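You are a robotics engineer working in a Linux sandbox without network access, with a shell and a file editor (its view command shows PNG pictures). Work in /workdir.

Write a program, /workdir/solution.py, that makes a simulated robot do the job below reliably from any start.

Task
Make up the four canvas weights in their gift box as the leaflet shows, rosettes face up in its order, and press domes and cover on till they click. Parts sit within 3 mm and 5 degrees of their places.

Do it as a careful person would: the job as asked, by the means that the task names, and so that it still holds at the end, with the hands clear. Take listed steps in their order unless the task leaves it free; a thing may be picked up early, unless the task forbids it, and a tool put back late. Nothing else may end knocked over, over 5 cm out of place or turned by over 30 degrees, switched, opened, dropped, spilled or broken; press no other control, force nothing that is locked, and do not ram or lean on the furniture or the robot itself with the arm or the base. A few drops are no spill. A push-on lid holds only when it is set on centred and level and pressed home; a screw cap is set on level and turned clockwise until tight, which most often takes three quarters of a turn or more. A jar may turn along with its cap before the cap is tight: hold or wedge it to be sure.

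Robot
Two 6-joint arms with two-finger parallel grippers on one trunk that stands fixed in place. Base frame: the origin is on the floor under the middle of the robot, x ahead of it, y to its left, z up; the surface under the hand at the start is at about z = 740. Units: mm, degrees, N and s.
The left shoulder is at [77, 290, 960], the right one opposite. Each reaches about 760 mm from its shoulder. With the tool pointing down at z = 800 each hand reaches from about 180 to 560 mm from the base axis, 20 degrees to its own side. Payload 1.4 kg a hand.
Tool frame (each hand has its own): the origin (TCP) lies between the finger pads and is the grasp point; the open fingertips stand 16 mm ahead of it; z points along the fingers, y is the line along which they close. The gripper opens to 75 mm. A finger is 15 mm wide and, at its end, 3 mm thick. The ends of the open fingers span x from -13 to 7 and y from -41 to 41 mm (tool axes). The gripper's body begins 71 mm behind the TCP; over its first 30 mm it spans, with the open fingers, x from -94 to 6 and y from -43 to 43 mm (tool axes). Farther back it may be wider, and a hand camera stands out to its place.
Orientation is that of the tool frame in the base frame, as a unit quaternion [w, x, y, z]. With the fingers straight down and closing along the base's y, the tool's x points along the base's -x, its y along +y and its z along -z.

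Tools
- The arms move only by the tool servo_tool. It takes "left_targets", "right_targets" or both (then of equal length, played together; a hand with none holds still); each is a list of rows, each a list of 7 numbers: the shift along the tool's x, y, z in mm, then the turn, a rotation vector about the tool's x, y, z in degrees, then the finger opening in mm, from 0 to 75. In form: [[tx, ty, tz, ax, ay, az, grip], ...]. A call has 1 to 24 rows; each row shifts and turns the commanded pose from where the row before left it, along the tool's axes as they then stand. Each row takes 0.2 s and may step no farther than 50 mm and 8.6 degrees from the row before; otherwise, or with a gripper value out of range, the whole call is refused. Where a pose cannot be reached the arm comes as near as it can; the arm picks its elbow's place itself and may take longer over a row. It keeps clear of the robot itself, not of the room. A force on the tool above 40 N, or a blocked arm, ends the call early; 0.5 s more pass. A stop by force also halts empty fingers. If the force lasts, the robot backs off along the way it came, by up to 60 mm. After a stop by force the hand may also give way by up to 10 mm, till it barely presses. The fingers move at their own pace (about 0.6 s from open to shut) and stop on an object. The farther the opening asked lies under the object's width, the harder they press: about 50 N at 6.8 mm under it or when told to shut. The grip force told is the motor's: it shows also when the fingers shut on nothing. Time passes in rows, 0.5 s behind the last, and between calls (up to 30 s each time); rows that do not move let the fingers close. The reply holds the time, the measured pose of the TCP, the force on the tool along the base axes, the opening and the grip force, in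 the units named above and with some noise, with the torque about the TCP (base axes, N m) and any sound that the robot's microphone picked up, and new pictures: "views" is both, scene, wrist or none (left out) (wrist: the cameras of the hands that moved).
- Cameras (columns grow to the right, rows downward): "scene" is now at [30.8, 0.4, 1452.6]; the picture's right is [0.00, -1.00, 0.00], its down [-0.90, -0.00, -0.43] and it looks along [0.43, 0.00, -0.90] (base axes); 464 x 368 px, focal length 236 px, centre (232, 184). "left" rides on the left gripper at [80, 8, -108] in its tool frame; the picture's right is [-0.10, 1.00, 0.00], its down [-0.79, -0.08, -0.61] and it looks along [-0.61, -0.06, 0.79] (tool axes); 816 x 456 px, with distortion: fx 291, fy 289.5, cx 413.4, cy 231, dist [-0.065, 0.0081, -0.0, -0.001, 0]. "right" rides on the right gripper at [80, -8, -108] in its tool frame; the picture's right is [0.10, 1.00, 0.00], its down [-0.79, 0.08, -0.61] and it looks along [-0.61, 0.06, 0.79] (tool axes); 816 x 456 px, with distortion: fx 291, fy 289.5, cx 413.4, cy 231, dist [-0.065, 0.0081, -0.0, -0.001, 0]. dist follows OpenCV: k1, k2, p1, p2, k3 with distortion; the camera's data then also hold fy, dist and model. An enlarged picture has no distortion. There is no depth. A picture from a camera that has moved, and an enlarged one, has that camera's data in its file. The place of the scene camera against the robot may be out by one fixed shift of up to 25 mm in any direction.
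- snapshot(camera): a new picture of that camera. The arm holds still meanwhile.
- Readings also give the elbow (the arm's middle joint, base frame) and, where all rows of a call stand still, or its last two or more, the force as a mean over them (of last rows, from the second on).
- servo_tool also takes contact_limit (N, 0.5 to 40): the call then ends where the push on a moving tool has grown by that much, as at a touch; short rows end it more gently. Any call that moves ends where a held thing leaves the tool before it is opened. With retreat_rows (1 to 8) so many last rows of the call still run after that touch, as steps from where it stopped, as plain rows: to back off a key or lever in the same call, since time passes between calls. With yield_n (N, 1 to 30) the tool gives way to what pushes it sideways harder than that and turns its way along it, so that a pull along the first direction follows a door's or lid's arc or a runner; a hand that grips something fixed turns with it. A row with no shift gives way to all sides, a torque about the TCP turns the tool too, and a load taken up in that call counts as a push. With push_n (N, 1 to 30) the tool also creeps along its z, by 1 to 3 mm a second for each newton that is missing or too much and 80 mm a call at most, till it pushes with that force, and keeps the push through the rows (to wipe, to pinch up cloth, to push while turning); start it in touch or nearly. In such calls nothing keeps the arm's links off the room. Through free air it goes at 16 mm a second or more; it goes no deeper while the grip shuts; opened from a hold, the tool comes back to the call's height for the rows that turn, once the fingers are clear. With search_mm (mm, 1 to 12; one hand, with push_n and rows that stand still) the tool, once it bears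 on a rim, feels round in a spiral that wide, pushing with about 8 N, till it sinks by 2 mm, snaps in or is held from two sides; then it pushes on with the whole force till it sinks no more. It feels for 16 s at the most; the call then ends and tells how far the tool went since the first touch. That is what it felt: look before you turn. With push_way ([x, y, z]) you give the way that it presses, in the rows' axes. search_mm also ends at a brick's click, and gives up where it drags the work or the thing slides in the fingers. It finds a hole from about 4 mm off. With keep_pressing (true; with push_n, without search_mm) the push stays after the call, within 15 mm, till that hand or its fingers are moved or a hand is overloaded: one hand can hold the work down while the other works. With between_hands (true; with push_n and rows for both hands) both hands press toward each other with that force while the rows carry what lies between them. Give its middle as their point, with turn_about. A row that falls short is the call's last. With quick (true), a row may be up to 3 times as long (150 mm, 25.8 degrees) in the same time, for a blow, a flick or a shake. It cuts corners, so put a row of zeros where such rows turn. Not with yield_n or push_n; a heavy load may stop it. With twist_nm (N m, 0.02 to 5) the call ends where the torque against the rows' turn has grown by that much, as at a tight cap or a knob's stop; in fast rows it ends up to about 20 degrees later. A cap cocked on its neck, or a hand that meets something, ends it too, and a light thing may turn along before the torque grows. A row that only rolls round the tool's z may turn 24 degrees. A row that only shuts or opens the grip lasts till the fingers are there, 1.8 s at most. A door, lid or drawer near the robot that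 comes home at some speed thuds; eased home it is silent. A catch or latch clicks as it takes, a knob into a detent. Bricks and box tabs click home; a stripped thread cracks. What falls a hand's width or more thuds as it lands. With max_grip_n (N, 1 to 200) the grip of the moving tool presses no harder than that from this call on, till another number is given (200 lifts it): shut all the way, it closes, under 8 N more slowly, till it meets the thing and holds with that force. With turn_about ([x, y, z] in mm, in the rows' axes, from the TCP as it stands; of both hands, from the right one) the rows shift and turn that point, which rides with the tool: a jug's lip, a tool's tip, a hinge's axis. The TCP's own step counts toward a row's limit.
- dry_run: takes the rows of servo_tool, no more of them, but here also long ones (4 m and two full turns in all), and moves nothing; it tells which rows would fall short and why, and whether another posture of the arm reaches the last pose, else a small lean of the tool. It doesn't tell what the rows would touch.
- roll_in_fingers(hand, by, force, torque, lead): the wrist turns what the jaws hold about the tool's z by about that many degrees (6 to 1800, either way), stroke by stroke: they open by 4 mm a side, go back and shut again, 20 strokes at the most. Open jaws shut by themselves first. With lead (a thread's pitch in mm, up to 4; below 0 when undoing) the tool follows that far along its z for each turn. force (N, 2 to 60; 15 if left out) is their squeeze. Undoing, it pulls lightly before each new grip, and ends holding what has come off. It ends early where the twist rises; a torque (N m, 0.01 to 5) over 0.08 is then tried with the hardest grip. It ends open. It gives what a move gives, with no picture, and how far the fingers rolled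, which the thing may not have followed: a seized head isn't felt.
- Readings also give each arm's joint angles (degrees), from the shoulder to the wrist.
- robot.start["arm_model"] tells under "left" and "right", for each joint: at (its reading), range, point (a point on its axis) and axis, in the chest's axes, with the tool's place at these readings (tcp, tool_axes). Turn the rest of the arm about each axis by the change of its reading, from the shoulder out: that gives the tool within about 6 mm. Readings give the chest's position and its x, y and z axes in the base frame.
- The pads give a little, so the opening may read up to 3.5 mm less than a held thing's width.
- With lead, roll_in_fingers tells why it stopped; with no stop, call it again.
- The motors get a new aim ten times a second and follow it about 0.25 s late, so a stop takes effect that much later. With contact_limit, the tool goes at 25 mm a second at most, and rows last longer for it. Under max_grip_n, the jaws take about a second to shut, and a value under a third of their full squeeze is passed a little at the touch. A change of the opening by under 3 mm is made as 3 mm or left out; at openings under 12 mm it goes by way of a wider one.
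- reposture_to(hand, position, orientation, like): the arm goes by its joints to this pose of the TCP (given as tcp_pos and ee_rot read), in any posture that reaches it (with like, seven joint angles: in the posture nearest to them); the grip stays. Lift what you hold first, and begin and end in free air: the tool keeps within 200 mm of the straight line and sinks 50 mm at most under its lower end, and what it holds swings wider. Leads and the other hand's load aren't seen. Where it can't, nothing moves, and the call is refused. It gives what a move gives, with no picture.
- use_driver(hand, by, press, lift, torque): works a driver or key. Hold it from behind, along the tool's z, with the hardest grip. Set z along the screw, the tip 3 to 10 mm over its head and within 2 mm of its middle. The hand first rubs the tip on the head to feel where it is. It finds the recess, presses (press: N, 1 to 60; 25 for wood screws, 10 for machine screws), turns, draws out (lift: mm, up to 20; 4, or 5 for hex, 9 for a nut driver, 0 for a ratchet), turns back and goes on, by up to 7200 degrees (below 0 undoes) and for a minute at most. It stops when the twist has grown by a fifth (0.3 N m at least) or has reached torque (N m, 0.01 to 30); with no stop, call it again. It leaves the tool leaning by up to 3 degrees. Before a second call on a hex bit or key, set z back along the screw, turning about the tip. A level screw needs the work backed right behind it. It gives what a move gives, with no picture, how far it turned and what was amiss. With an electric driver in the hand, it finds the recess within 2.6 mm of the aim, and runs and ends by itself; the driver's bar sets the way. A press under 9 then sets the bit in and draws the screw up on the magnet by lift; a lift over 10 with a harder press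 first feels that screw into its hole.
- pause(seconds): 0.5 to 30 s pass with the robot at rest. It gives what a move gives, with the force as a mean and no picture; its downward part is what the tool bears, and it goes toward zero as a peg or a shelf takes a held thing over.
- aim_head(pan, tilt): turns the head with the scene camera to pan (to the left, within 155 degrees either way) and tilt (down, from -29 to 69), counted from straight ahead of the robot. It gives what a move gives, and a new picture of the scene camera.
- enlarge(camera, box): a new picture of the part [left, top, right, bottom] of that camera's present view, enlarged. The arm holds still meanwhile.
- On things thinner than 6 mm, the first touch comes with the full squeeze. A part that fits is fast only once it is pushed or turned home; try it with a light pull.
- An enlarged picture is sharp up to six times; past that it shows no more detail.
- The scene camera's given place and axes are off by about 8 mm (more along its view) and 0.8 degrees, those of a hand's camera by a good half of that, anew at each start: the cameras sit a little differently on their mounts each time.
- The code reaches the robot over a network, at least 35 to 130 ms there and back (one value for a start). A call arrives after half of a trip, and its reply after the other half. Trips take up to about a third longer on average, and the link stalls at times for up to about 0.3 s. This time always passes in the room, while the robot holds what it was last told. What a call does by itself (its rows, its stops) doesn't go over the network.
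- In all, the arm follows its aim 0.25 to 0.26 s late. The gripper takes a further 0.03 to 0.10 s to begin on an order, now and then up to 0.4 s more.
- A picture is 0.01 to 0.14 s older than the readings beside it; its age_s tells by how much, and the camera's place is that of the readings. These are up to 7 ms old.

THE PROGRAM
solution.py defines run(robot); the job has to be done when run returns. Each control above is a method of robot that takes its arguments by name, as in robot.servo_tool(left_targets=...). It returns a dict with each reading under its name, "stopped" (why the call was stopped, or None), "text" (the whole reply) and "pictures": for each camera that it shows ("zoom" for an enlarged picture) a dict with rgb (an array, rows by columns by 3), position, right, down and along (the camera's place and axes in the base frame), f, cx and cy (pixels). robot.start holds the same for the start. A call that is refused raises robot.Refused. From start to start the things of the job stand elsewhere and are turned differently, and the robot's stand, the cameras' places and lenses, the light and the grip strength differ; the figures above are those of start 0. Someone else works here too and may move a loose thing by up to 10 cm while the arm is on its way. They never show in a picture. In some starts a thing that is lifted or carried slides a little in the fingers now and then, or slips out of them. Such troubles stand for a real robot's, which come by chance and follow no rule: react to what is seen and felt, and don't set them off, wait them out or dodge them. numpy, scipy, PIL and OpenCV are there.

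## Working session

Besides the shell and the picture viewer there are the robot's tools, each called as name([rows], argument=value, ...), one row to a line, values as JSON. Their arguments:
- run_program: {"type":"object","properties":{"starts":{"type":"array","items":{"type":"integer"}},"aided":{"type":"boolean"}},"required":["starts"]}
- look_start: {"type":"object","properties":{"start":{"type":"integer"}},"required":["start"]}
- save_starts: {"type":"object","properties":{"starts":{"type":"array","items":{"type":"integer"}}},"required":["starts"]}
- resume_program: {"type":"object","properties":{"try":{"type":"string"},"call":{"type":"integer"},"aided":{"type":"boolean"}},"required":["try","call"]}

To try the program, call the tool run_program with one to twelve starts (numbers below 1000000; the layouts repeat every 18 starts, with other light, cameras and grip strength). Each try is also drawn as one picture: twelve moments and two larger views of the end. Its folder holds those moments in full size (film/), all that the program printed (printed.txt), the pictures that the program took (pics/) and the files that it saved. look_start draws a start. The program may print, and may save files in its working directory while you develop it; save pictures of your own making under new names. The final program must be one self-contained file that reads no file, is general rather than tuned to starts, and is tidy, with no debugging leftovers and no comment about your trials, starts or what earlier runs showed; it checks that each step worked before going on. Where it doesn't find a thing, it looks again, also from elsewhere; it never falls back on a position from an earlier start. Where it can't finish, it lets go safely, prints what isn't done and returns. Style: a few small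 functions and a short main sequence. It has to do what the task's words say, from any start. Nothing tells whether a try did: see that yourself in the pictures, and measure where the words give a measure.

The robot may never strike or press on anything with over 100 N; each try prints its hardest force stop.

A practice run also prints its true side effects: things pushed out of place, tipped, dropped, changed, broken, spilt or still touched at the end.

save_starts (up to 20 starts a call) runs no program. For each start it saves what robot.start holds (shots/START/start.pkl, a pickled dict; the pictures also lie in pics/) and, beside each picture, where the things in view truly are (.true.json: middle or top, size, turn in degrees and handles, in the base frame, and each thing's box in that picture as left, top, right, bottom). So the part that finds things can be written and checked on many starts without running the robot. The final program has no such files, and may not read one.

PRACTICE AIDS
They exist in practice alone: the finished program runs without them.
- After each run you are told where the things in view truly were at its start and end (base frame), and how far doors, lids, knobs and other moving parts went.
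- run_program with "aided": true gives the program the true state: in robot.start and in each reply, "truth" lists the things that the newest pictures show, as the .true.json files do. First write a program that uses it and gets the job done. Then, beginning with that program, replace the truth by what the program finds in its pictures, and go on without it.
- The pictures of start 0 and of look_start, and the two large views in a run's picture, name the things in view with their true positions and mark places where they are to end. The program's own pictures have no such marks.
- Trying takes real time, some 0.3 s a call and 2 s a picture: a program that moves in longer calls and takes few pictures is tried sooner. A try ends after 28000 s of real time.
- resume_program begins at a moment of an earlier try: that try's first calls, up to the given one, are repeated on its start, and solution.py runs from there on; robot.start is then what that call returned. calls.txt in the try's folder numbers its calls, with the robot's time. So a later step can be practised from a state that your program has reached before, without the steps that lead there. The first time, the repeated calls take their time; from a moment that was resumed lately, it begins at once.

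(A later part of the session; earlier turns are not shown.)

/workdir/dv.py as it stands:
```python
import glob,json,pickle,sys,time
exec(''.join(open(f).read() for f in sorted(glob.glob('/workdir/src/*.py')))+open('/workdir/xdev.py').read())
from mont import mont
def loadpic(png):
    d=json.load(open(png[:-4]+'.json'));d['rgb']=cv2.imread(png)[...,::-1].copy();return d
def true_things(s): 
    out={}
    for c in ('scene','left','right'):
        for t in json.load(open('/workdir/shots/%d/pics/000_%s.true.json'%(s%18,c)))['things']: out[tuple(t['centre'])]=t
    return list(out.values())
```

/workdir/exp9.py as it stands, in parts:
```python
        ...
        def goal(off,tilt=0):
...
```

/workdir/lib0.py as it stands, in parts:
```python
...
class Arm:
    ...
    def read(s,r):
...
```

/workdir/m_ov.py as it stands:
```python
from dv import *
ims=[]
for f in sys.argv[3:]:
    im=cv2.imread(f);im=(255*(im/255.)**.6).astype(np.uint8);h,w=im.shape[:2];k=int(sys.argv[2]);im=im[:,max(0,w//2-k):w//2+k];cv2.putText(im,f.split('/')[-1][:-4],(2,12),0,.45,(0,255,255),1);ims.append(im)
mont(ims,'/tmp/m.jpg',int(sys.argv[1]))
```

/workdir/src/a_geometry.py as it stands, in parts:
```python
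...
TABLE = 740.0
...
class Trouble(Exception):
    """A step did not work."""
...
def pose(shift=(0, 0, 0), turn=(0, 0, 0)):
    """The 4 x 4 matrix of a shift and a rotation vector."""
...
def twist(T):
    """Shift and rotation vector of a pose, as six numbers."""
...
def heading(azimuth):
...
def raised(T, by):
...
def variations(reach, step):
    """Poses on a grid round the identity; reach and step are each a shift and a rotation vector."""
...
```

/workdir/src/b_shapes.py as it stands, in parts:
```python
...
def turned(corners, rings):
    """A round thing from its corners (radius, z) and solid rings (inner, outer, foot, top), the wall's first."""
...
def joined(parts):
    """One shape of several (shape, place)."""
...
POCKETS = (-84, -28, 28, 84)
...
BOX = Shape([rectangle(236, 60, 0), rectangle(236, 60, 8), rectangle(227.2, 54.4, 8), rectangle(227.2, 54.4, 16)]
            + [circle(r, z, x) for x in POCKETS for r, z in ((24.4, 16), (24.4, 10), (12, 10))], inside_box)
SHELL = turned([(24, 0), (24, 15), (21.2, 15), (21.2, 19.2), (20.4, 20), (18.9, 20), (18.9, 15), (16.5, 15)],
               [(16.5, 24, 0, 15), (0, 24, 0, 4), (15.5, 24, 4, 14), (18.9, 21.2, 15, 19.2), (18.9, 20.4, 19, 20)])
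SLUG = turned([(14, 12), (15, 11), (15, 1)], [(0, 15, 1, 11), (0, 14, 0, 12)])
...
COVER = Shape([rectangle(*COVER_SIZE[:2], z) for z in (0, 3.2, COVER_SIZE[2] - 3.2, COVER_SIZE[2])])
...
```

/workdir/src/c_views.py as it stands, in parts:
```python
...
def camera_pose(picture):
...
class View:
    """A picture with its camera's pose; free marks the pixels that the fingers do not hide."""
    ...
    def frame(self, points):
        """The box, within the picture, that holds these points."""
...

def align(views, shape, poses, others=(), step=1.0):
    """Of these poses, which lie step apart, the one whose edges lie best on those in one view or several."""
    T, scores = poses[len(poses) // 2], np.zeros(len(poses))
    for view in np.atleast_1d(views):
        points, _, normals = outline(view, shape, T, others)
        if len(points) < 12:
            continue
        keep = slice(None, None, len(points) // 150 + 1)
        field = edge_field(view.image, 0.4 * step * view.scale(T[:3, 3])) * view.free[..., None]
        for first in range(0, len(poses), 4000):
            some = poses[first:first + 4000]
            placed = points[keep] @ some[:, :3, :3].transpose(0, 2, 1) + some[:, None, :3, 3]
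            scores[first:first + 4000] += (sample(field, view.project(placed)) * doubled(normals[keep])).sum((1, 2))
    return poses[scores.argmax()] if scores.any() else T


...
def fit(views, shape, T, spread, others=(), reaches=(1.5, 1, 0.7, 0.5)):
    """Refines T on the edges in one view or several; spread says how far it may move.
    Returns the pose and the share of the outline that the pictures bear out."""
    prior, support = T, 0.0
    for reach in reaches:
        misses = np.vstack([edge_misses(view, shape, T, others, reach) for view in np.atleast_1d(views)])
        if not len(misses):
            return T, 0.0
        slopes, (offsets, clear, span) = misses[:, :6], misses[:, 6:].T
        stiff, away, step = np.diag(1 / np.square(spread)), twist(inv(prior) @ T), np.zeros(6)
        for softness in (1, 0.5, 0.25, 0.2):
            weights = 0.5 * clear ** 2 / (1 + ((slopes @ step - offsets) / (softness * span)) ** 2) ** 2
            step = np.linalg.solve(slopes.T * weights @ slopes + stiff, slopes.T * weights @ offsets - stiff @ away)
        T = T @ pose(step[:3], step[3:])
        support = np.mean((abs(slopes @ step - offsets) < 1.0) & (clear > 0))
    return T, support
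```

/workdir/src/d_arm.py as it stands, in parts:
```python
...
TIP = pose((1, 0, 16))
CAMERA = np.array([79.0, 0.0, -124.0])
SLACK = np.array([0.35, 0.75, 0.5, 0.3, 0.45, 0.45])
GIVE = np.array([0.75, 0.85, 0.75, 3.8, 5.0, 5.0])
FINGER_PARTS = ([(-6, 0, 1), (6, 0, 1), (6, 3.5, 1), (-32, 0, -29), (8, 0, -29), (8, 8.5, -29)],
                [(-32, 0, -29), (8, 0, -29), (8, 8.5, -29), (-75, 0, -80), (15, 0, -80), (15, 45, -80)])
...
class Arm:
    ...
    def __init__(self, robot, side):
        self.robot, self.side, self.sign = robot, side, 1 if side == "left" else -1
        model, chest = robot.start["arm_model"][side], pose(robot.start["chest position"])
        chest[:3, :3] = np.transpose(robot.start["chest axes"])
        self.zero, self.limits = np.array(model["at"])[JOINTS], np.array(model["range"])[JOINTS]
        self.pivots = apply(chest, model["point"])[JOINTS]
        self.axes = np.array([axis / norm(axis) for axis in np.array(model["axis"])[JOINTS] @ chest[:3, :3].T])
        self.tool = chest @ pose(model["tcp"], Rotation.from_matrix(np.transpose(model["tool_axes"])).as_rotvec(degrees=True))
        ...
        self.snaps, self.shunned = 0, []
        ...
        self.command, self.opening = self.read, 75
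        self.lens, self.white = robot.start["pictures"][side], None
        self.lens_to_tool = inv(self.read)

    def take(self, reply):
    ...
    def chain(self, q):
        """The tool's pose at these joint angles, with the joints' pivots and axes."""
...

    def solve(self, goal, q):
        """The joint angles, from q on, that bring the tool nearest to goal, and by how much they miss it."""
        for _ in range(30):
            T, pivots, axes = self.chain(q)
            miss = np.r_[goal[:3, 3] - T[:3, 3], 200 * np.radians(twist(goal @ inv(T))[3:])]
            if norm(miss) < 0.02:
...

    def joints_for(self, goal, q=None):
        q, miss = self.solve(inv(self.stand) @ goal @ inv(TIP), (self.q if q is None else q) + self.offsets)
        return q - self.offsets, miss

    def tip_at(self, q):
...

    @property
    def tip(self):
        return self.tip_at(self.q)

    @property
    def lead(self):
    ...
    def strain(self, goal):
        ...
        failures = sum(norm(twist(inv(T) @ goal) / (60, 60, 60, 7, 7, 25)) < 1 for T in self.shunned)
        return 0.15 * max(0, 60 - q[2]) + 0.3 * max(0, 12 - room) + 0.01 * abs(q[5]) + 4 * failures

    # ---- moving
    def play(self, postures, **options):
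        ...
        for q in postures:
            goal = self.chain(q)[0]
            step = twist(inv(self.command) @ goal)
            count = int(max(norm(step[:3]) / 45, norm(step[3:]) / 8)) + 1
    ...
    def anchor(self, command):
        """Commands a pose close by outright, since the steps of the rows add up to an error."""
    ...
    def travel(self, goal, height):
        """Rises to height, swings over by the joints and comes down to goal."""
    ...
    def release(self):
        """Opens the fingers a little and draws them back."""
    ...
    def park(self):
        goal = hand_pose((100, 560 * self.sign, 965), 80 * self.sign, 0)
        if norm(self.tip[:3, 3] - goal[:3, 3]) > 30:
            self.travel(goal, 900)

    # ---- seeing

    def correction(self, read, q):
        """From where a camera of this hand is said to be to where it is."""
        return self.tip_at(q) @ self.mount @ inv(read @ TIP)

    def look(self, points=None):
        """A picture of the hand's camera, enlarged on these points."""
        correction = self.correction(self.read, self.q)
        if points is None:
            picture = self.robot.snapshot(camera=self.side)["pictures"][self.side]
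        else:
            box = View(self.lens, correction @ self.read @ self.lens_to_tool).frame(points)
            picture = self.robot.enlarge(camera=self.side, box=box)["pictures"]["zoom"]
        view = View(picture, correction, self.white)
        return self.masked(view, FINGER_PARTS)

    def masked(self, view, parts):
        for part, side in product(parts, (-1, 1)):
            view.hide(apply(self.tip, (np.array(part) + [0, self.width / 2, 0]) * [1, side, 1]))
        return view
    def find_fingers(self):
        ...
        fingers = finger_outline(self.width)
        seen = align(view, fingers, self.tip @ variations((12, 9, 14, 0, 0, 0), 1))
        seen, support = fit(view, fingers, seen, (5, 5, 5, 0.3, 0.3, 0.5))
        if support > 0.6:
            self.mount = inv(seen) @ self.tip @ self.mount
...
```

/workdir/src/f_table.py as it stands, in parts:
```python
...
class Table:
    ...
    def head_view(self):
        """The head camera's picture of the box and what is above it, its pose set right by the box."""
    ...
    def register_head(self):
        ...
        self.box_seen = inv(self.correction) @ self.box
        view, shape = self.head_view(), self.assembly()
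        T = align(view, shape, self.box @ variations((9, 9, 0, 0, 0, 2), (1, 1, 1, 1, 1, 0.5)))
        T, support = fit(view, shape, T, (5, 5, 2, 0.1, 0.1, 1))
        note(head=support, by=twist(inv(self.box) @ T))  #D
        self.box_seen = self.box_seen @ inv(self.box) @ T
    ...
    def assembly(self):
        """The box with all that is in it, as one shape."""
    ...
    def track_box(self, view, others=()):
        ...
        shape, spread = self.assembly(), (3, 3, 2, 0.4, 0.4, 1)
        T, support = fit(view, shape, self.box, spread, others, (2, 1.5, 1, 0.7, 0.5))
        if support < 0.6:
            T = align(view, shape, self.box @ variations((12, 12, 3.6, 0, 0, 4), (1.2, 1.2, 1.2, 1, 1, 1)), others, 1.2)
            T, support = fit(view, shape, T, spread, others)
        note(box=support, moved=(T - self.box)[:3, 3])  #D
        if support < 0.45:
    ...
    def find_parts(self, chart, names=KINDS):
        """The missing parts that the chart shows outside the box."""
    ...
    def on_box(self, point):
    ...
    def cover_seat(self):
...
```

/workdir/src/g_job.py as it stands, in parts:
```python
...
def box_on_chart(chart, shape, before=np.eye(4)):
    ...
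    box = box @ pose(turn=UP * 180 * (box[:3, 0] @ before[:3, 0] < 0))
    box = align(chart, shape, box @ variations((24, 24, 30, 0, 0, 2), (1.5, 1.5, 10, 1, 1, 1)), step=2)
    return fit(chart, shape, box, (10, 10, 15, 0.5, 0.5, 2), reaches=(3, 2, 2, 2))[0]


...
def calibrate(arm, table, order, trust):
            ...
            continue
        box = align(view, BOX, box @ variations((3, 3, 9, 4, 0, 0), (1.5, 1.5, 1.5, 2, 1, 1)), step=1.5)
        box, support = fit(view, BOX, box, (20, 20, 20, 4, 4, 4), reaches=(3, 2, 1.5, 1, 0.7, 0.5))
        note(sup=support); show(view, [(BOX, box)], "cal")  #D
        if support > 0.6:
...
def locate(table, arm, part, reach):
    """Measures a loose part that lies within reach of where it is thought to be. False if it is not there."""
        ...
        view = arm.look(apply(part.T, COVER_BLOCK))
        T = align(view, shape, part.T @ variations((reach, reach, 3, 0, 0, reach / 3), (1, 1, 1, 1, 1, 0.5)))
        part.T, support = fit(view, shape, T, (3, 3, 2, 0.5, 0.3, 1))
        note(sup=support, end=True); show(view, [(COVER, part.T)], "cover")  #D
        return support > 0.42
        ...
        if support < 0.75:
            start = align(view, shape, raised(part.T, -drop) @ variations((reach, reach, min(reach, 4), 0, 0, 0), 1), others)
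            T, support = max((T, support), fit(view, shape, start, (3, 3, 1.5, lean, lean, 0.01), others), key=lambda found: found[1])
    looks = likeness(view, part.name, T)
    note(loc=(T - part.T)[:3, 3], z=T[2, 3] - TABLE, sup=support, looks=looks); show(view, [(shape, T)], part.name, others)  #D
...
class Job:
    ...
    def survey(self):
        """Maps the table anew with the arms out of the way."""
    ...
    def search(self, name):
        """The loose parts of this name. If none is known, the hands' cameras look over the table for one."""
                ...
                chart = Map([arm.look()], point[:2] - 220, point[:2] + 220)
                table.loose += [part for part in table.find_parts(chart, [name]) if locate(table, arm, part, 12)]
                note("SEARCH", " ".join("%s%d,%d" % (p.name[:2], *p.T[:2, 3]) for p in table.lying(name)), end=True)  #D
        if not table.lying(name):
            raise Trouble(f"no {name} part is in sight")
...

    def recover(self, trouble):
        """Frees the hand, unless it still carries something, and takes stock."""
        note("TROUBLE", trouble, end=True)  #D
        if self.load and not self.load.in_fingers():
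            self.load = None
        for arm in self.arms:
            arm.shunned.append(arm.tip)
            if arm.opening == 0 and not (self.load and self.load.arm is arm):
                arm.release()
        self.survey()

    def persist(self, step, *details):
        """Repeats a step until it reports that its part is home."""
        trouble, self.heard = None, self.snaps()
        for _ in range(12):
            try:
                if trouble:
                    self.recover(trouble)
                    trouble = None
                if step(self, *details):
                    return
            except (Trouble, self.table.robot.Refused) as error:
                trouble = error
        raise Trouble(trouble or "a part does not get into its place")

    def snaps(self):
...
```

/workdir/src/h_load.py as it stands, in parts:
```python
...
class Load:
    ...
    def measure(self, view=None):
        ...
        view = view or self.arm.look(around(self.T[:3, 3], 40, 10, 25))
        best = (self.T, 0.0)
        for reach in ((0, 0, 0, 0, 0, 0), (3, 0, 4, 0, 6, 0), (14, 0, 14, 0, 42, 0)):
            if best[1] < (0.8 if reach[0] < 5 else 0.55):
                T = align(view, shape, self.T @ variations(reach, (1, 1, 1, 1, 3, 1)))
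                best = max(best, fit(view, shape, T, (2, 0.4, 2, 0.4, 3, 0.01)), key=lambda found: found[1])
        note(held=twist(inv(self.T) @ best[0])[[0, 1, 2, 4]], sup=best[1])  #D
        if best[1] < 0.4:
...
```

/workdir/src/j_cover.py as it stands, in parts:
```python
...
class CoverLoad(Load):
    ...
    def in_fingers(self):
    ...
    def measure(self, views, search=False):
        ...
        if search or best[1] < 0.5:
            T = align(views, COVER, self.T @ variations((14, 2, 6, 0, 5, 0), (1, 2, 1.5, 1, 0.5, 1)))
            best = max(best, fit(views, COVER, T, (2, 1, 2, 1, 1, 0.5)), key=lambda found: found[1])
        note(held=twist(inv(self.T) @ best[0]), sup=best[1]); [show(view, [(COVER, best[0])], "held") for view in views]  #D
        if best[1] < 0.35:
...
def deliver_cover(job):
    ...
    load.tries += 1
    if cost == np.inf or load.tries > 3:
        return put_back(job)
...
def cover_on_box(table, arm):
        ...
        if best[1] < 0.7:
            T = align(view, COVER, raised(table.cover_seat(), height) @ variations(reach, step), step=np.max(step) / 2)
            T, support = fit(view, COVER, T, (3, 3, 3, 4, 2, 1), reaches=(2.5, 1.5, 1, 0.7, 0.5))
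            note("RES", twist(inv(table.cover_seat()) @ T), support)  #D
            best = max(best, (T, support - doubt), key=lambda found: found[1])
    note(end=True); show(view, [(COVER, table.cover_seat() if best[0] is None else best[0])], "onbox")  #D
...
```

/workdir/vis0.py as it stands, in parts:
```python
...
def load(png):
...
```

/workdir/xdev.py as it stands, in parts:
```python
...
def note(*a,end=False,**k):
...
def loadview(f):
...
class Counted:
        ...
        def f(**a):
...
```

```bash
cd /workdir && grep -h "out of reach" runs/035_*/trace.txt | cut -d'{' -f2- | sort | uniq -c | sort -rn | head -12 | cut -c1-420; grep -h REFUSED runs/035_*/log.txt | grep -oE "REFUSED.{0,170}" | head -3
```

```text
      5 'right hand out of reach, ': 'row 1 (row 1: joint 4 at its end (1 is at the shoulder); short by 7.0 mm and 0.0 degrees)'}
      3 'right hand out of reach, ': 'row 1 (row 1: joint 4 at its end (1 is at the shoulder); short by 9.0 mm and 0.0 degrees)'}
      3 'right hand out of reach, ': 'row 1 (row 1: joint 4 at its end (1 is at the shoulder); short by 8.0 mm and 0.0 degrees)'}
      3 'left hand out of reach, a': 'row 1 (row 1: joint 4 at its end (1 is at the shoulder); short by 10.0 mm and 1.0 degrees)'}
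      3 'left hand out of reach, a': 'row 1 (row 1: joint 4 at its end (1 is at the shoulder); short by 10.0 mm and 0.0 degrees)'}
      2 'right hand out of reach, ': 'row 1 (row 1: joint 4 at its end (1 is at the shoulder); short by 6.0 mm and 0.0 degrees)'}
      2 'left hand out of reach, a': 'row 1 (row 1: joint 4 at its end (1 is at the shoulder); short by 14.0 mm and 0.0 degrees)'}
      1 'right hand out of reach, ': 'row 3 (row 3: joint 4 at its end (1 is at the shoulder); short by 5.0 mm and 0.0 degrees)'}
      1 'right hand out of reach, ': "row 7 (row 7: the arm can't take that pose from this posture; short by 8.0 mm and 1.0 degrees)"}
      1 'left hand out of reach, a': 'row 3 (row 3: joint 4 at its end (1 is at the shoulder); short by 6.0 mm and 1.0 degrees)'}
      1 'left hand out of reach, a': 'row 1 (row 1: joint 4 at its end (1 is at the shoulder); short by 9.0 mm and 1.0 degrees)'}
      1 'left hand out of reach, a': 'row 1 (row 1: joint 4 at its end (1 is at the shoulder); short by 9.0 mm and 0.0 degrees)'}
REFUSED it found no way there; nothing moved loc=[0.4 1.0 0.5] z=0.52 sup=0.85 looks=0.88 left hand out of reach, a=row 1 (row 1: the arm would meet the robot's body; short by 7
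```

```bash
cd /workdir && cat > m_res.py <<'EOF'
import re,glob,sys,collections
S=collections.defaultdict(list);H=collections.defaultdict(list);B=[]
for d in sorted(sum([glob.glob('runs/%s_start*'%a) for a in sys.argv[1:]],[])):
    name=None
    for l in open(d+'/log.txt'):
        m=re.search(r'== (\w+)',l)
        if m and m[1]!='down': name=m[1] if m[1] in('shell','slug','dome','cover') else 'disc'
        r=re.findall(r'RES \[([^\]]*)\] ([\d.]+) ([\d.]+)',l)
        if r and float(r[0][2])>.5 and name!='cover': S[name].append((float(r[0][1]),len(r),d[5:]+':'+l.split('|')[0]))
        for s in re.findall(r'held=\[[^\]]*\] sup=([\d.]+)',l): H[name].append(float(s))
        B+=[float(s) for s in re.findall(r'box=([\d.]+)',l)]
import numpy as np
for n,v in S.items(): v.sort();print(n,len(v),'med',v[len(v)//2][0],' '.join('%.2f(%s)'%(a,c) if i<7 else '%.2f'%a for i,(a,b,c) in enumerate(v[:22])))
for n,v in H.items(): print('held',n,len(v),np.percentile(v,[0,2,10,50,90]).round(2))
print('box',len(B),np.percentile(B,[0,1,5,10,25,50,90]).round(2))
EOF
python3 m_res.py 033 035
```

```text
shell 43 med 0.84 0.69(035_start40:26) 0.78(033_start48:16) 0.78(033_start48:23) 0.78(033_start48:28) 0.78(035_start43:17) 0.78(035_start43:23) 0.80(035_start38:24) 0.80 0.80 0.81 0.81 0.81 0.81 0.82 0.83 0.83 0.83 0.83 0.83 0.83 0.84 0.84
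slug 75 med 0.47 0.15(035_start36:68) 0.26(035_start36:98) 0.28(035_start36:66) 0.28(035_start36:83) 0.28(035_start36:96) 0.29(035_start36:102) 0.29(035_start36:73) 0.30 0.30 0.30 0.30 0.30 0.30 0.30 0.31 0.31 0.31 0.32 0.32 0.32 0.32 0.32
disc 31 med 0.92 0.63(035_start45:67) 0.67(035_start45:62) 0.72(033_start37:68) 0.74(035_start43:79) 0.75(033_start41:82) 0.75(035_start43:86) 0.76(033_start51:89) 0.83 0.83 0.85 0.85 0.87 0.88 0.89 0.91 0.92 0.92 0.93 0.93 0.94 0.94 0.97
dome 28 med 0.78 0.54(033_start48:99) 0.62(035_start42:98) 0.62(035_start43:121) 0.65(035_start43:95) 0.67(033_start37:106) 0.67(033_start48:93) 0.69(033_start37:111) 0.71 0.73 0.73 0.74 0.75 0.77 0.77 0.78 0.78 0.78 0.79 0.80 0.80 0.80 0.81
held shell 185 [0.44 0.63 0.79 0.83 0.87]
held slug 142 [0.84 0.84 0.88 0.93 0.97]
held disc 111 [0.55 0.63 0.75 0.93 0.99]
held dome 116 [0.75 0.76 0.82 0.87 0.91]
held cover 105 [0.47 0.51 0.52 0.6  0.72]
box 641 [0.48 0.57 0.6  0.63 0.69 0.77 0.89]
```

```bash
cd /workdir && python3 - <<'EOF'
import re,glob
v=[]
for d in sorted(glob.glob('runs/033_start*')+glob.glob('runs/035_start*')):
    if 'start36' in d: continue
    name=None
    for l in open(d+'/log.txt'):
        m=re.search(r'== (\w+)',l)
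        if m and m[1]!='down': name=m[1]
        r=re.findall(r'RES \[([^\]]*)\] ([\d.]+) ([\d.]+)',l)
        if r and name=='slug' and float(r[0][2])>.5: v.append((float(r[0][1]),len(r),d[5:]+':'+l.split('|')[0]))
v.sort();print(len(v),v[:12])
EOF
python3 m_ov.py 4 170 runs/035_start36/v061_res.jpg runs/035_start36/v067_res.jpg runs/035_start36/v072_res.jpg runs/035_start36/v053_res.jpg
```

```text
39 [(0.33, 2, '033_start37:54'), (0.38, 2, '033_start37:53'), (0.45, 2, '033_start41:61'), (0.46, 2, '033_start41:49'), (0.47, 2, '033_start48:41'), (0.48, 2, '033_start37:46'), (0.49, 2, '033_start48:49'), (0.5, 2, '033_start48:42'), (0.51, 2, '033_start41:42'), (0.54, 2, '033_start37:55'), (0.56, 2, '033_start41:50'), (0.57, 1, '035_start45:38')]
```

View /tmp/m.jpg

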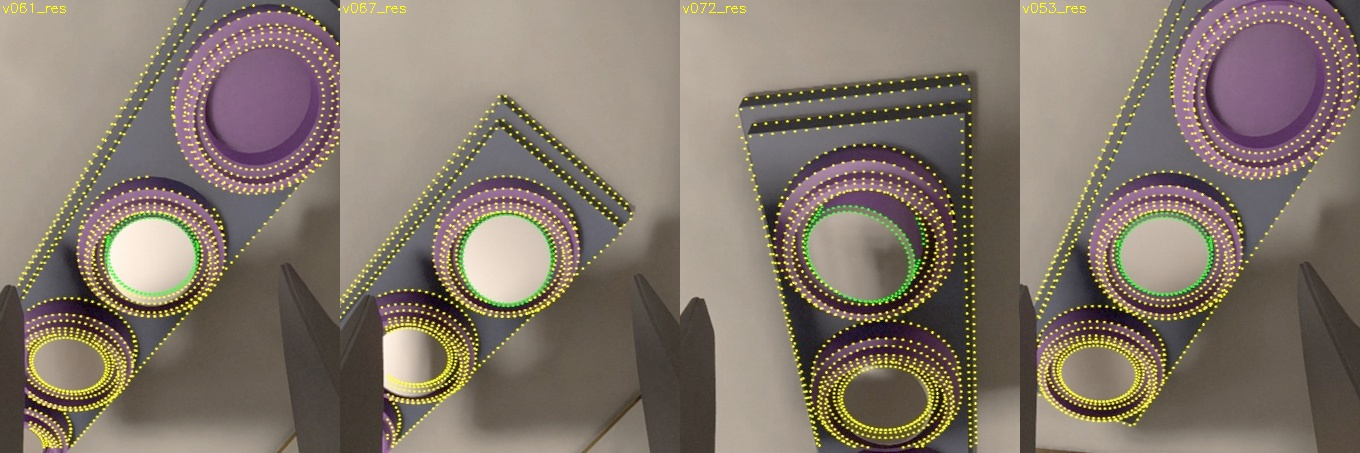

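```bash
cd /workdir && cp -r src src_035 && python3 - <<'EOF'
import re
def sub(f,a,b,n=1):
    s=open('src/'+f).read();assert s.count(a)>=1,(f,a);assert n==0 or s.count(a)==n,(f,a,s.count(a));open('src/'+f,'w').write(s.replace(a,b))
# ---- views
sub('c_views.py','''def align(views, shape, poses, others=(), step=1.0):
    """Of these poses, which lie step apart, the one whose edges lie best on those in one view or several."""
''','''def align(views, shape, poses, others, step, count):
    """Of these poses, which lie step apart, so many distinct ones whose edges lie best on those in one view or several."""
''')
sub('c_views.py','''    return poses[scores.argmax()] if scores.any() else T
''','''    found = []
    while len(found) < count and scores.max() > 0:
        found.append(poses[scores.argmax()])
        scores[norm(poses[:, :3, 3] - found[-1][:3, 3], axis=1) < 1.8 * step] = 0
    return found
''')
sub('c_views.py','''        support = np.mean((abs(slopes @ step - offsets) < 1.0) & (clear > 0))
    return T, support
''','''        support = np.mean((abs(slopes @ step - offsets) < 1.0) & (clear > 0))
    return T, support


def best_of(fits):
    return max(fits, key=lambda found: found[1])


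def match(views, shape, poses, spread, others=(), step=1.0, count=3, **options):
    """The best fit that starts from the middle one of these poses or from one of those that align best."""
    middle = poses[len(poses) // 2]
    starts = [T for T in align(views, shape, poses, others, step, count) if not np.array_equal(T, middle)]
    return best_of(fit(views, shape, T, spread, others, **options) for T in [middle, *starts])
''')
# ---- arm
sub('d_arm.py','''    def solve(self, goal, q):
        """The joint angles, from q on, that bring the tool nearest to goal, and by how much they miss it."""
        for _ in range(30):
            T, pivots, axes = self.chain(q)
''','''    def solve(self, goal, q, offsets=0):
        """The joint angles, from q on, that bring the tool nearest to goal, and by how much they miss it."""
        for _ in range(30):
            T, pivots, axes = self.chain(q + offsets)
''')
sub('d_arm.py','''        q, miss = self.solve(inv(self.stand) @ goal @ inv(TIP), (self.q if q is None else q) + self.offsets)
        return q - self.offsets, miss
''','''        return self.solve(inv(self.stand) @ goal @ inv(TIP), self.q if q is None else q, self.offsets)
''')
sub('d_arm.py','''            goal = self.chain(q)[0]
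            step = twist(inv(self.command) @ goal)''','''            goal = self.chain(np.clip(q, *(self.limits + MARGINS).T))[0]
            step = twist(inv(self.command) @ goal)''')
sub('d_arm.py','''SLACK = np.array(''','''MARGINS = np.array([(2, -2), (2, -2), (18, -2), (2, -2), (2, -2), (2, -2)])
SLACK = np.array(''')
sub('d_arm.py','''        return 0.15 * max(0, 60 - q[2]) + 0.3 * max(0, 12 - room) + 0.01 * abs(q[5]) + 4 * failures
''','''        return max(0, 0.15 * (60 - q[2]), 0.3 * (q[2] - 118)) + 0.3 * max(0, 12 - room) + 0.01 * abs(q[5]) + 4 * failures
''')
sub('d_arm.py','''        if norm(self.tip[:3, 3] - goal[:3, 3]) > 30:
            self.travel(goal, 900)
''','''        if norm(self.tip[:3, 3] - goal[:3, 3]) > 30:
            try:
                self.travel(goal, TABLE + 75)
            except Trouble:
                self.anchor(goal @ inv(TIP))
''')
sub('d_arm.py','''        correction = self.correction(self.read, self.q)
        if points is None:
            picture = self.robot.snapshot(camera=self.side)["pictures"][self.side]
        else:
            box = View(self.lens, correction @ self.read @ self.lens_to_tool).frame(points)
            picture = self.robot.enlarge(camera=self.side, box=box)["pictures"]["zoom"]
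        view = View(picture, correction, self.white)
        return self.masked(view, FINGER_PARTS)
''','''        if points is None:
            picture = self.robot.snapshot(camera=self.side)["pictures"][self.side]
        else:
            box = View(self.lens, self.correction @ self.read @ inv(self.first_read)).frame(points)
            picture = self.robot.enlarge(camera=self.side, box=box)["pictures"]["zoom"]
        before = self.tip  #D
        self.read = camera_pose(picture) @ inv(camera_pose(self.lens)) @ self.first_read
        self.q = self.solve(self.read, self.q)[0]
        note(crept=norm((self.tip - before)[:3, 3]))  #D
        return self.masked(View(picture, self.correction, self.white), FINGER_PARTS)
''')
sub('d_arm.py','''    def correction(self, read, q):
        """From where a camera of this hand is said to be to where it is."""
        return self.tip_at(q) @ self.mount @ inv(read @ TIP)
''','''    @property
    def correction(self):
        """From where the camera of this hand is said to be to where it is."""
        return self.tip @ self.mount @ inv(self.read @ TIP)
''')
sub('d_arm.py','''        self.lens, self.white = robot.start["pictures"][side], None
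        self.lens_to_tool = inv(self.read)
''','''        self.lens, self.first_read, self.white = robot.start["pictures"][side], self.read, None
''')
sub('d_arm.py','''        seen = align(view, fingers, self.tip @ variations((12, 9, 14, 0, 0, 0), 1))
        seen, support = fit(view, fingers, seen, (5, 5, 5, 0.3, 0.3, 0.5))
''','''        seen, support = match(view, fingers, self.tip @ variations((12, 9, 14, 0, 0, 0), 1), (5, 5, 5, 0.3, 0.3, 0.5))
''')
# ---- table
sub('f_table.py','''        view, shape = self.head_view(), self.assembly()
        T = align(view, shape, self.box @ variations((9, 9, 0, 0, 0, 2), (1, 1, 1, 1, 1, 0.5)))
        T, support = fit(view, shape, T, (5, 5, 2, 0.1, 0.1, 1))
''','''        poses = self.box @ variations((9, 9, 0, 0, 0, 2), (1, 1, 1, 1, 1, 0.5))
        T, support = match(self.head_view(), self.assembly(), poses, (5, 5, 2, 0.1, 0.1, 1), count=1)
''')
sub('f_table.py','''        T, support = fit(view, shape, self.box, spread, others, (2, 1.5, 1, 0.7, 0.5))
        if support < 0.6:
            T = align(view, shape, self.box @ variations((12, 12, 3.6, 0, 0, 4), (1.2, 1.2, 1.2, 1, 1, 1)), others, 1.2)
            T, support = fit(view, shape, T, spread, others)
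''','''        T, support = match(view, shape, self.box @ variations((4, 4, 3, 0, 0, 1), 1), spread, others, count=2)
        if support < 0.6:
            poses = T @ variations((12, 12, 3.6, 0, 0, 4), (1.2, 1.2, 1.2, 1, 1, 1))
            T, support = match(view, shape, poses, spread, others, 1.2)
''')
# ---- job
sub('g_job.py','''    box = align(chart, shape, box @ variations((24, 24, 30, 0, 0, 2), (1.5, 1.5, 10, 1, 1, 1)), step=2)
    return fit(chart, shape, box, (10, 10, 15, 0.5, 0.5, 2), reaches=(3, 2, 2, 2))[0]
''','''    poses = box @ variations((24, 24, 30, 0, 0, 2), (1.5, 1.5, 10, 1, 1, 1))
    return match(chart, shape, poses, (10, 10, 15, 0.5, 0.5, 2), step=2, count=1, reaches=(3, 2, 2, 2))[0]
''')
sub('g_job.py','''        box = align(view, BOX, box @ variations((3, 3, 9, 4, 0, 0), (1.5, 1.5, 1.5, 2, 1, 1)), step=1.5)
        box, support = fit(view, BOX, box, (20, 20, 20, 4, 4, 4), reaches=(3, 2, 1.5, 1, 0.7, 0.5))
''','''        poses = box @ variations((3, 3, 9, 4, 0, 0), (1.5, 1.5, 1.5, 2, 1, 1))
        box, support = match(view, BOX, poses, (20, 20, 20, 4, 4, 4), step=1.5, reaches=(3, 2, 1.5, 1, 0.7, 0.5))
''')
sub('g_job.py','''        T = align(view, shape, part.T @ variations((reach, reach, 3, 0, 0, reach / 3), (1, 1, 1, 1, 1, 0.5)))
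        part.T, support = fit(view, shape, T, (3, 3, 2, 0.5, 0.3, 1))
''','''        poses = part.T @ variations((reach, reach, 3, 0, 0, reach / 3), (1, 1, 1, 1, 1, 0.5))
        part.T, support = match(view, shape, poses, (3, 3, 2, 0.5, 0.3, 1))
''')
sub('g_job.py','''            start = align(view, shape, raised(part.T, -drop) @ variations((reach, reach, min(reach, 4), 0, 0, 0), 1), others)
            T, support = max((T, support), fit(view, shape, start, (3, 3, 1.5, lean, lean, 0.01), others), key=lambda found: found[1])
''','''            poses = raised(part.T, -drop) @ variations((reach, reach, min(reach, 4), 0, 0, 0), 1)
            T, support = best_of([(T, support), match(view, shape, poses, (3, 3, 1.5, lean, lean, 0.01), others)])
''')
sub('g_job.py','''                table.loose += [part for part in table.find_parts(chart, [name]) if locate(table, arm, part, 12)]
''','''                table.loose += [part for part in table.find_parts(chart, [name])
                                if locate(table, arm, part, 12) and not table.on_box(part.T[:3, 3])]
''')
sub('g_job.py','''    def recover(self, trouble):
        """Frees the hand, unless it still carries something, and takes stock."""
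        note("TROUBLE", trouble, end=True)  #D
        if self.load and not self.load.in_fingers():
            self.load = None
        for arm in self.arms:
            arm.shunned.append(arm.tip)
            if arm.opening == 0 and not (self.load and self.load.arm is arm):
                arm.release()
        self.survey()

    def persist(self, step, *details):
        """Repeats a step until it reports that its part is home."""
        trouble, self.heard = None, self.snaps()
        for _ in range(12):
            try:
                if trouble:
                    self.recover(trouble)
                    trouble = None
                if step(self, *details):
                    return
            except (Trouble, self.table.robot.Refused) as error:
                trouble = error
        raise Trouble(trouble or "a part does not get into its place")
''','''    def free_hands(self):
        """Opens fingers that have shut on nothing or lost their part. False while a part is carried."""
        if self.load and self.load.in_fingers():
            return False
        self.load = None
        for arm in self.arms:
            if arm.opening == 0:
                arm.release()
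        return True

    def persist(self, step, *details):
        """Repeats a step until it reports that its part is home. After trouble it takes stock as soon as the hands are free."""
        trouble, self.heard = None, self.snaps()
        for _ in range(14):
            try:
                if self.free_hands() and trouble:
                    self.survey()
                    trouble = None
                if step(self, *details):
                    return
            except (Trouble, self.table.robot.Refused) as error:
                note("TROUBLE", error, end=True)  #D
                trouble = error
                for arm in self.arms:
                    arm.shunned.append(arm.tip)
        raise Trouble(trouble or "a part does not get into its place")
''')
# ---- load
sub('h_load.py','''        best = (self.T, 0.0)
        for reach in ((0, 0, 0, 0, 0, 0), (3, 0, 4, 0, 6, 0), (14, 0, 14, 0, 42, 0)):
            if best[1] < (0.8 if reach[0] < 5 else 0.55):
                T = align(view, shape, self.T @ variations(reach, (1, 1, 1, 1, 3, 1)))
                best = max(best, fit(view, shape, T, (2, 0.4, 2, 0.4, 3, 0.01)), key=lambda found: found[1])
''','''        best = (self.T, 0.0)
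        for reach in ((3, 1, 4, 0, 6, 0), (14, 0, 14, 0, 42, 0)):
            if best[1] < 0.7:
                poses = self.T @ variations(reach, (1, 1, 1, 1, 3, 1))
                best = best_of([best, match(view, shape, poses, (2, 0.4, 2, 0.4, 3, 0.01), count=5)])
''')
sub('j_cover.py','''            T = align(views, COVER, self.T @ variations((14, 2, 6, 0, 5, 0), (1, 2, 1.5, 1, 0.5, 1)))
            best = max(best, fit(views, COVER, T, (2, 1, 2, 1, 1, 0.5)), key=lambda found: found[1])
''','''            poses = self.T @ variations((14, 2, 6, 0, 5, 0), (1, 2, 1.5, 1, 0.5, 1))
            best = best_of([best, match(views, COVER, poses, (2, 1, 2, 1, 1, 0.5))])
''')
sub('j_cover.py','''            T = align(view, COVER, raised(table.cover_seat(), height) @ variations(reach, step), step=np.max(step) / 2)
            T, support = fit(view, COVER, T, (3, 3, 3, 4, 2, 1), reaches=(2.5, 1.5, 1, 0.7, 0.5))
''','''            poses = raised(table.cover_seat(), height) @ variations(reach, step)
            T, support = match(view, COVER, poses, (3, 3, 3, 4, 2, 1), step=np.max(step) / 2, reaches=(2.5, 1.5, 1, 0.7, 0.5))
''')
sub('j_cover.py','best = max(best, (T, support - doubt), key=lambda found: found[1])','best = best_of([best, (T, support - doubt)])')
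sub('j_cover.py','cost == np.inf or load.tries > 3','cost == np.inf or load.tries > 1')
EOF
cat > m_slug.py <<'EOF'
from dv import *
import re
rows=[]
for d in sorted(glob.glob('runs/033_start*')+glob.glob('runs/035_start*')):
    name=None;k=0;pk=None
    for l in open(d+'/log.txt'):
        m=re.search(r'== (\w+) (-?\d+)',l)
        if m: name=m[1];pk=int(m[2])
        r=re.findall(r'RES \[([^\]]*)\] ([\d.]+) ([\d.]+)',l)
        n=int(l.split('|')[0])+1
        if r and name=='slug' and float(r[0][2])>.5:
            f=d+'/v%03d_res.pkl'%n
            if not glob.glob(f) or n>80: continue
            v,T,_=loadview(f);B=T[1]
            shape=joined([(BOX,np.eye(4))]+[(SHELL,pose((x,0,10))) for x in POCKETS]+[(SLUG,pose((x,0,14))) for x in POCKETS if x<pk])
            B,sb=match(v,shape,B@variations((4,4,3,0,0,1),1),(3,3,2,.4,.4,1),[(SLUG,B@pose((pk,0,14)))],count=2)
            seat=B@pose((pk,0,14));oth=[(shape,B)]
            TOP=turned([(14,12)],[(0,15,1,11),(0,14,0,12)]);TOP.wall=None
            out=[]
            for sh in (SLUG,TOP):
                A,sa=match(v,sh,seat@variations((1,1,0,0,0,0),.5),(.7,.7,.5,.7,.7,.01),oth,.5)
                W=np.array([seat@pose((0,0,h),t*heading(a)) @pose((0,0,0)) for a in range(0,360,15) for t,h in((12,5),(17,4.7),(22,5.7))])
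                W=np.array([pose((seat@[0,0,6,1])[:3]+ (w-seat)[:3,3]*[0,0,1]-(w@[0,0,6,1])[:3]+[0,0,0])@w for w in W])
                Bq,sq=best_of(fit(v,sh,w,(1.5,1.5,1.5,3,3,.01),oth,(2,1.5,1,.7,.5)) for w in [W[i] for i in range(1,len(W),6)])
                out+=['seat %.2f %s tilt %.2f %s'%(sa,twist(inv(seat)@A)[:3],sq,twist(inv(seat)@Bq)[2:5])]
            print(d[5:],n,'box %.2f'%sb,' | '.join(out),flush=True)
EOF
timeout 550 python3 m_slug.py | cut -c1-200
```

```text
033_start37 40 box 0.80 seat 0.85 [-0.6 -0.4  0.3] tilt 0.55 [  5.2   8.8 -14.2] | seat 1.00 [-0.3 -0.1  0. ] tilt 0.60 [  5.1   9.3 -14.8]
033_start37 47 box 0.70 seat 0.43 [0.  1.3 0.2] tilt 0.93 [  5.3 -12.2 -11.4] | seat 0.40 [ 0.6 -0.6  0. ] tilt 0.97 [  5.2 -12.1 -11.4]
033_start37 48 box 0.75 seat 0.85 [ 0.3  0.8 -0.1] tilt 0.57 [  4.7   9.3 -14.6] | seat 1.00 [-0.1  0.4  0.2] tilt 0.57 [  4.7   9.3 -14.7]
033_start37 54 box 0.77 seat 0.33 [0.1 0.1 0. ] tilt 0.88 [ 5.  16.7 -0.3] | seat 0.50 [ 1.1 -1.5 -0. ] tilt 0.97 [ 5. 17. -1.]
033_start37 55 box 0.74 seat 0.37 [ 0.6 -1.4  0.2] tilt 0.89 [ 4.9 16.5  0.9] | seat 0.50 [ 1.  -1.4 -0. ] tilt 0.97 [ 4.8 16.7  0.3]
033_start37 56 box 0.67 seat 0.77 [ 0.2 -1.1  0. ] tilt 0.60 [ 4.9 12.6 -8.1] | seat 1.00 [ 0.2 -1.1  0. ] tilt 0.62 [ 4.5 14.   7.7]
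033_start37 62 box 0.70 seat 0.82 [-0.4 -0.6  0.1] tilt 0.64 [  4.2   6.6 -13.4] | seat 1.00 [-0.3 -0.5  0.1] tilt 0.68 [ 4.7 13.8 -8.6]
033_start41 43 box 0.77 seat 0.55 [-1.  -1.3 -0. ] tilt 0.76 [ 4.6 14.9 -0.5] | seat 0.47 [-0.8 -1.2 -0.1] tilt 0.85 [ 5.  16.4 -0.3]
033_start41 44 box 0.77 seat 0.69 [0.3 0.3 0.1] tilt 0.58 [ 4.4 15.9 -8.2] | seat 0.98 [0.1 0.2 0.1] tilt 0.70 [ 4.5 16.7  1.2]
033_start41 50 box 0.77 seat 0.40 [-0.1  1.3  0.1] tilt 0.54 [  4.7 -14.9   6.6] | seat 0.53 [-0.2  0.9 -0.1] tilt 1.00 [  4.9 -15.2   6.6]
033_start41 51 box 0.67 seat 0.79 [0.3 1.  0.1] tilt 0.63 [  5.3 -15.1   8. ] | seat 1.00 [0.2 0.9 0. ] tilt 0.67 [ 5.6 -9.5 14.9]
033_start41 57 box 0.73 seat 0.72 [-0.1  0.1  0.1] tilt 0.50 [  5.6 -15.6   9.1] | seat 1.00 [-0.1  0.1  0.2] tilt 0.63 [ 4.8 -8.4 14.9]
033_start41 62 box 0.77 seat 0.48 [ 1.2 -0.5 -0. ] tilt 0.62 [ 5.  -1.3 15.7] | seat 0.65 [ 0.9 -0.4 -0.1] tilt 0.98 [ 5.3 -1.7 17. ]
033_start41 63 box 0.74 seat 0.73 [0.7 0.1 0. ] tilt 0.58 [ 5.3 -9.7 14.9] | seat 1.00 [0.6 0.2 0. ] tilt 0.65 [ 5.1 -1.  16.6]
033_start48 42 box 0.78 seat 0.40 [-1.1  0.4 -0.1] tilt 0.53 [  4.9   7.4 -15.4] | seat 0.63 [-1.2  0.4 -0. ] tilt 1.00 [  5.2  -0.3 -17. ]
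033_start48 43 box 0.75 seat 0.63 [-0.8 -0.2  0.1] tilt 0.54 [ 4.6  8.2 14.2] | seat 1.00 [-0.7 -0.1  0. ] tilt 0.72 [ 4.9 13.4 -9.3]
033_start48 50 box 0.74 seat 0.57 [-0.1 -0.2  0. ] tilt 0.58 [  5.5   9.4 -13.7] | seat 1.00 [-0.1 -0.2  0.1] tilt 0.72 [  4.2  -8.3 -14.9]
033_start48 55 box 0.71 seat 0.67 [ 0.6 -0.3  0. ] tilt 0.49 [ 6.1 15.4 -9.7] | seat 1.00 [ 0.5 -0.4  0.2] tilt 0.60 [ 4.7 14.3 -8.8]
033_start48 61 box 0.73 seat 0.81 [-0.6 -0.4  0.1] tilt 0.64 [  4.9   7.3 -13.7] | seat 1.00 [-0.4 -0.4  0.1] tilt 0.73 [  4.6   0.4 -16. ]
033_start51 45 box 0.75 seat 0.78 [-0.2 -0.6  0.2] tilt 0.53 [ 4.5 14.3  0.2] | seat 1.00 [-0.1 -0.6  0.1] tilt 0.73 [  5.4  -0.6 -16.2]
033_start51 51 box 0.68 seat 0.77 [0.9 0.9 0.1] tilt 0.57 [ 5.1  8.8 14.9] | seat 0.98 [0.7 0.8 0.1] tilt 0.67 [ 4.7  8.3 15.2]
033_start51 57 box 0.72 seat 0.75 [-0.4 -0.5  0.1] tilt 0.55 [ 4.7 -8.  14.6] | seat 1.00 [-0.4 -0.4  0.2] tilt 0.68 [ 4.6  6.9 14.2]
033_start51 63 box 0.80 seat 0.75 [-0.3 -0.5  0.1] tilt 0.59 [ 4.8 12.7  8.8] | seat 1.00 [-0.3 -0.5  0.1] tilt 0.70 [ 4.7  6.3 14.2]
035_start36 47 box 0.75 seat 0.79 [0.  0.  0.1] tilt 0.53 [  4.4 -14.1  -8.4] | seat 0.93 [-0.1  0.1  0.2] tilt 0.58 [ 4.5 16.7  1.3]
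035_start36 53 box 0.72 seat 0.80 [-0.2  0.9 -0. ] tilt 0.66 [  5.2 -12.6  10.1] | seat 1.00 [-0.2  0.8 -0.1] tilt 0.62 [  5.4 -14.4   9.1]
035_start36 61 box 0.81 seat 0.47 [ 1.2  0.2 -0.1] tilt 0.53 [ 5.  -7.4 14.9] | seat 0.60 [1.1 0.4 0. ] tilt 1.00 [ 5.6 -8.7 16.4]
035_start36 67 box 0.74 seat 0.40 [ 1.3  0.9 -0. ] tilt 0.44 [ 4.6 -1.4 17.2] | seat 0.53 [ 1.3  0.7 -0.2] tilt 1.00 [  6.7 -10.7  16.6]
035_start36 68 box 0.74 seat 0.37 [ 1.2  1.  -0. ] tilt 0.48 [ 4.5 -1.3 16.9] | seat 0.48 [ 1.   0.7 -0.3] tilt 1.00 [  6.9 -10.8  16.5]
035_start36 69 box 0.73 seat 0.36 [ 1.2  1.  -0. ] tilt 0.43 [ 4.2 -9.  13.9] | seat 0.48 [ 1.1  1.  -0. ] tilt 1.00 [  6.9 -10.8  16.4]
035_start36 72 box 0.65 seat 0.35 [-0.5  1.5  0.2] tilt 0.90 [  4.7 -16.8  -2.2] | seat 0.42 [-0.9  1.4  0. ] tilt 0.97 [  4.7 -17.   -2. ]
035_start36 73 box 0.67 seat 0.35 [-0.5  1.5  0.2] tilt 0.88 [  5.  -16.6   0.1] | seat 0.35 [-0.4  1.4  0.1] tilt 0.95 [  5.  -16.6   0.2]
035_start36 74 box 0.67 seat 0.36 [ 1.3  1.  -0.1] tilt 0.89 [  5.  -16.5   0.5] | seat 0.42 [-0.4  1.4  0.2] tilt 0.93 [  5.1 -16.8   0.8]
035_start36 77 box 0.70 seat 0.36 [ 1.3  1.1 -0.1] tilt 0.90 [  5.2 -16.9  -1.6] | seat 0.37 [-0.4  1.5  0.1] tilt 0.95 [  5.1 -16.9  -1.3]
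035_start36 78 box 0.72 seat 0.35 [-0.5  1.5  0.2] tilt 0.88 [  5.4 -16.9  -0.4] | seat 0.38 [-0.3  1.5  0.1] tilt 0.93 [  5.3 -16.8  -0.2]
035_start36 79 box 0.71 seat 0.41 [-0.4  1.6  0.2] tilt 0.89 [  5.5 -17.   -0.1] | seat 0.38 [-0.3  1.5  0.1] tilt 0.95 [  5.4 -16.9   0.1]
035_start40 38 box 0.85 seat 0.80 [-0.3  0.5  0. ] tilt 0.68 [  5.2   1.  -15.7] | seat 1.00 [-0.3  0.5  0. ] tilt 0.68 [  5.7   0.8 -17. ]
035_start40 45 box 0.79 seat 0.74 [-0.4  0.4 -0. ] tilt 0.65 [  5.6  -0.9 -16. ] | seat 1.00 [-0.4  0.4 -0.1] tilt 0.73 [  5.7   0.4 -17.3]
035_start40 51 box 0.73 seat 0.81 [ 0.1 -0.4 -0. ] tilt 0.66 [ 5.3  8.  14.1] | seat 1.00 [ 0.1 -0.4 -0.1] tilt 0.73 [ 5.2  8.3 14.2]
035_start40 59 box 0.62 seat 0.85 [0.3 0.6 0.2] tilt 0.71 [  5.1 -15.1  -7.2] | seat 0.98 [ 0.6  0.3 -0.1] tilt 0.75 [  4.2  -0.7 -16.7]
035_start42 40 box 0.82 seat 0.78 [-0.2 -0.4 -0.1] tilt 0.66 [  5.2   8.9 -14.5] | seat 1.00 [-0.2 -0.4 -0.1] tilt 0.65 [  5.7   1.8 -17.3]
035_start42 45 box 0.78 seat 0.82 [ 0.1 -0.4  0.1] tilt 0.67 [ 5.3 13.7 -8.9] | seat 1.00 [ 0.2 -0.4  0.1] tilt 0.72 [ 5.5 14.2 -9. ]
035_start42 53 box 0.80 seat 0.81 [-0.7 -0.   0.1] tilt 0.51 [ 5.4 15.5  9.1] | seat 1.00 [-0.7  0.   0.1] tilt 0.67 [ 4.2 17.  -0.8]
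035_start42 58 box 0.75 seat 0.83 [-0.  -0.6 -0. ] tilt 0.49 [  5.7  10.2 -14.9] | seat 0.93 [-0.  -0.6 -0. ] tilt 0.47 [  5.9  10.8 -16.5]
035_start43 43 box 0.68 seat 0.70 [-0.4 -0.4 -0. ] tilt 0.52 [ 5.  -9.  14.6] | seat 1.00 [-0.3 -0.3  0.1] tilt 0.58 [ 4.7  6.7 14.9]
035_start43 49 box 0.72 seat 0.72 [ 0.4 -0.   0.2] tilt 0.47 [  5.4 -15.5   6.9] | seat 1.00 [ 0.5 -0.   0.2] tilt 0.63 [  5.5 -15.8  -1.1]
035_start43 55 box 0.76 seat 0.71 [0.7 0.1 0.1] tilt 0.61 [ 5.7 -8.  15. ] | seat 1.00 [0.6 0.1 0.1] tilt 0.62 [ 4.8 -8.1 14.4]
035_start43 61 box 0.66 seat 0.67 [0.3 0.1 0.1] tilt 0.50 [  5.1 -13.9   9. ] | seat 1.00 [0.1 0.  0.2] tilt 0.62 [ 5.8 -8.8 14.8]
035_start45 39 box 0.73 seat 0.79 [0.3 0.4 0.1] tilt 0.57 [  5.7   8.5 -14.4] | seat 1.00 [0.4 0.4 0.3] tilt 0.63 [  4.5  -6.9 -14.1]
035_start45 46 box 0.62 seat 0.79 [-0.8  0.1  0. ] tilt 0.64 [  5.1   1.9 -16.5] | seat 1.00 [-0.6  0.1  0. ] tilt 0.70 [  5.4   1.  -17.1]
035_start45 52 box 0.74 seat 0.76 [-0.2  0.6  0. ] tilt 0.66 [  5.   -0.  -16.2] | seat 1.00 [-0.2  0.5  0.1] tilt 0.70 [  5.8   0.5 -17. ]
035_start45 57 box 0.77 seat 0.74 [0.6 0.1 0.1] tilt 0.61 [ 5.7  7.1 14.9] | seat 1.00 [0.5 0.1 0. ] tilt 0.70 [ 4.8 14.7  9.1]
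```

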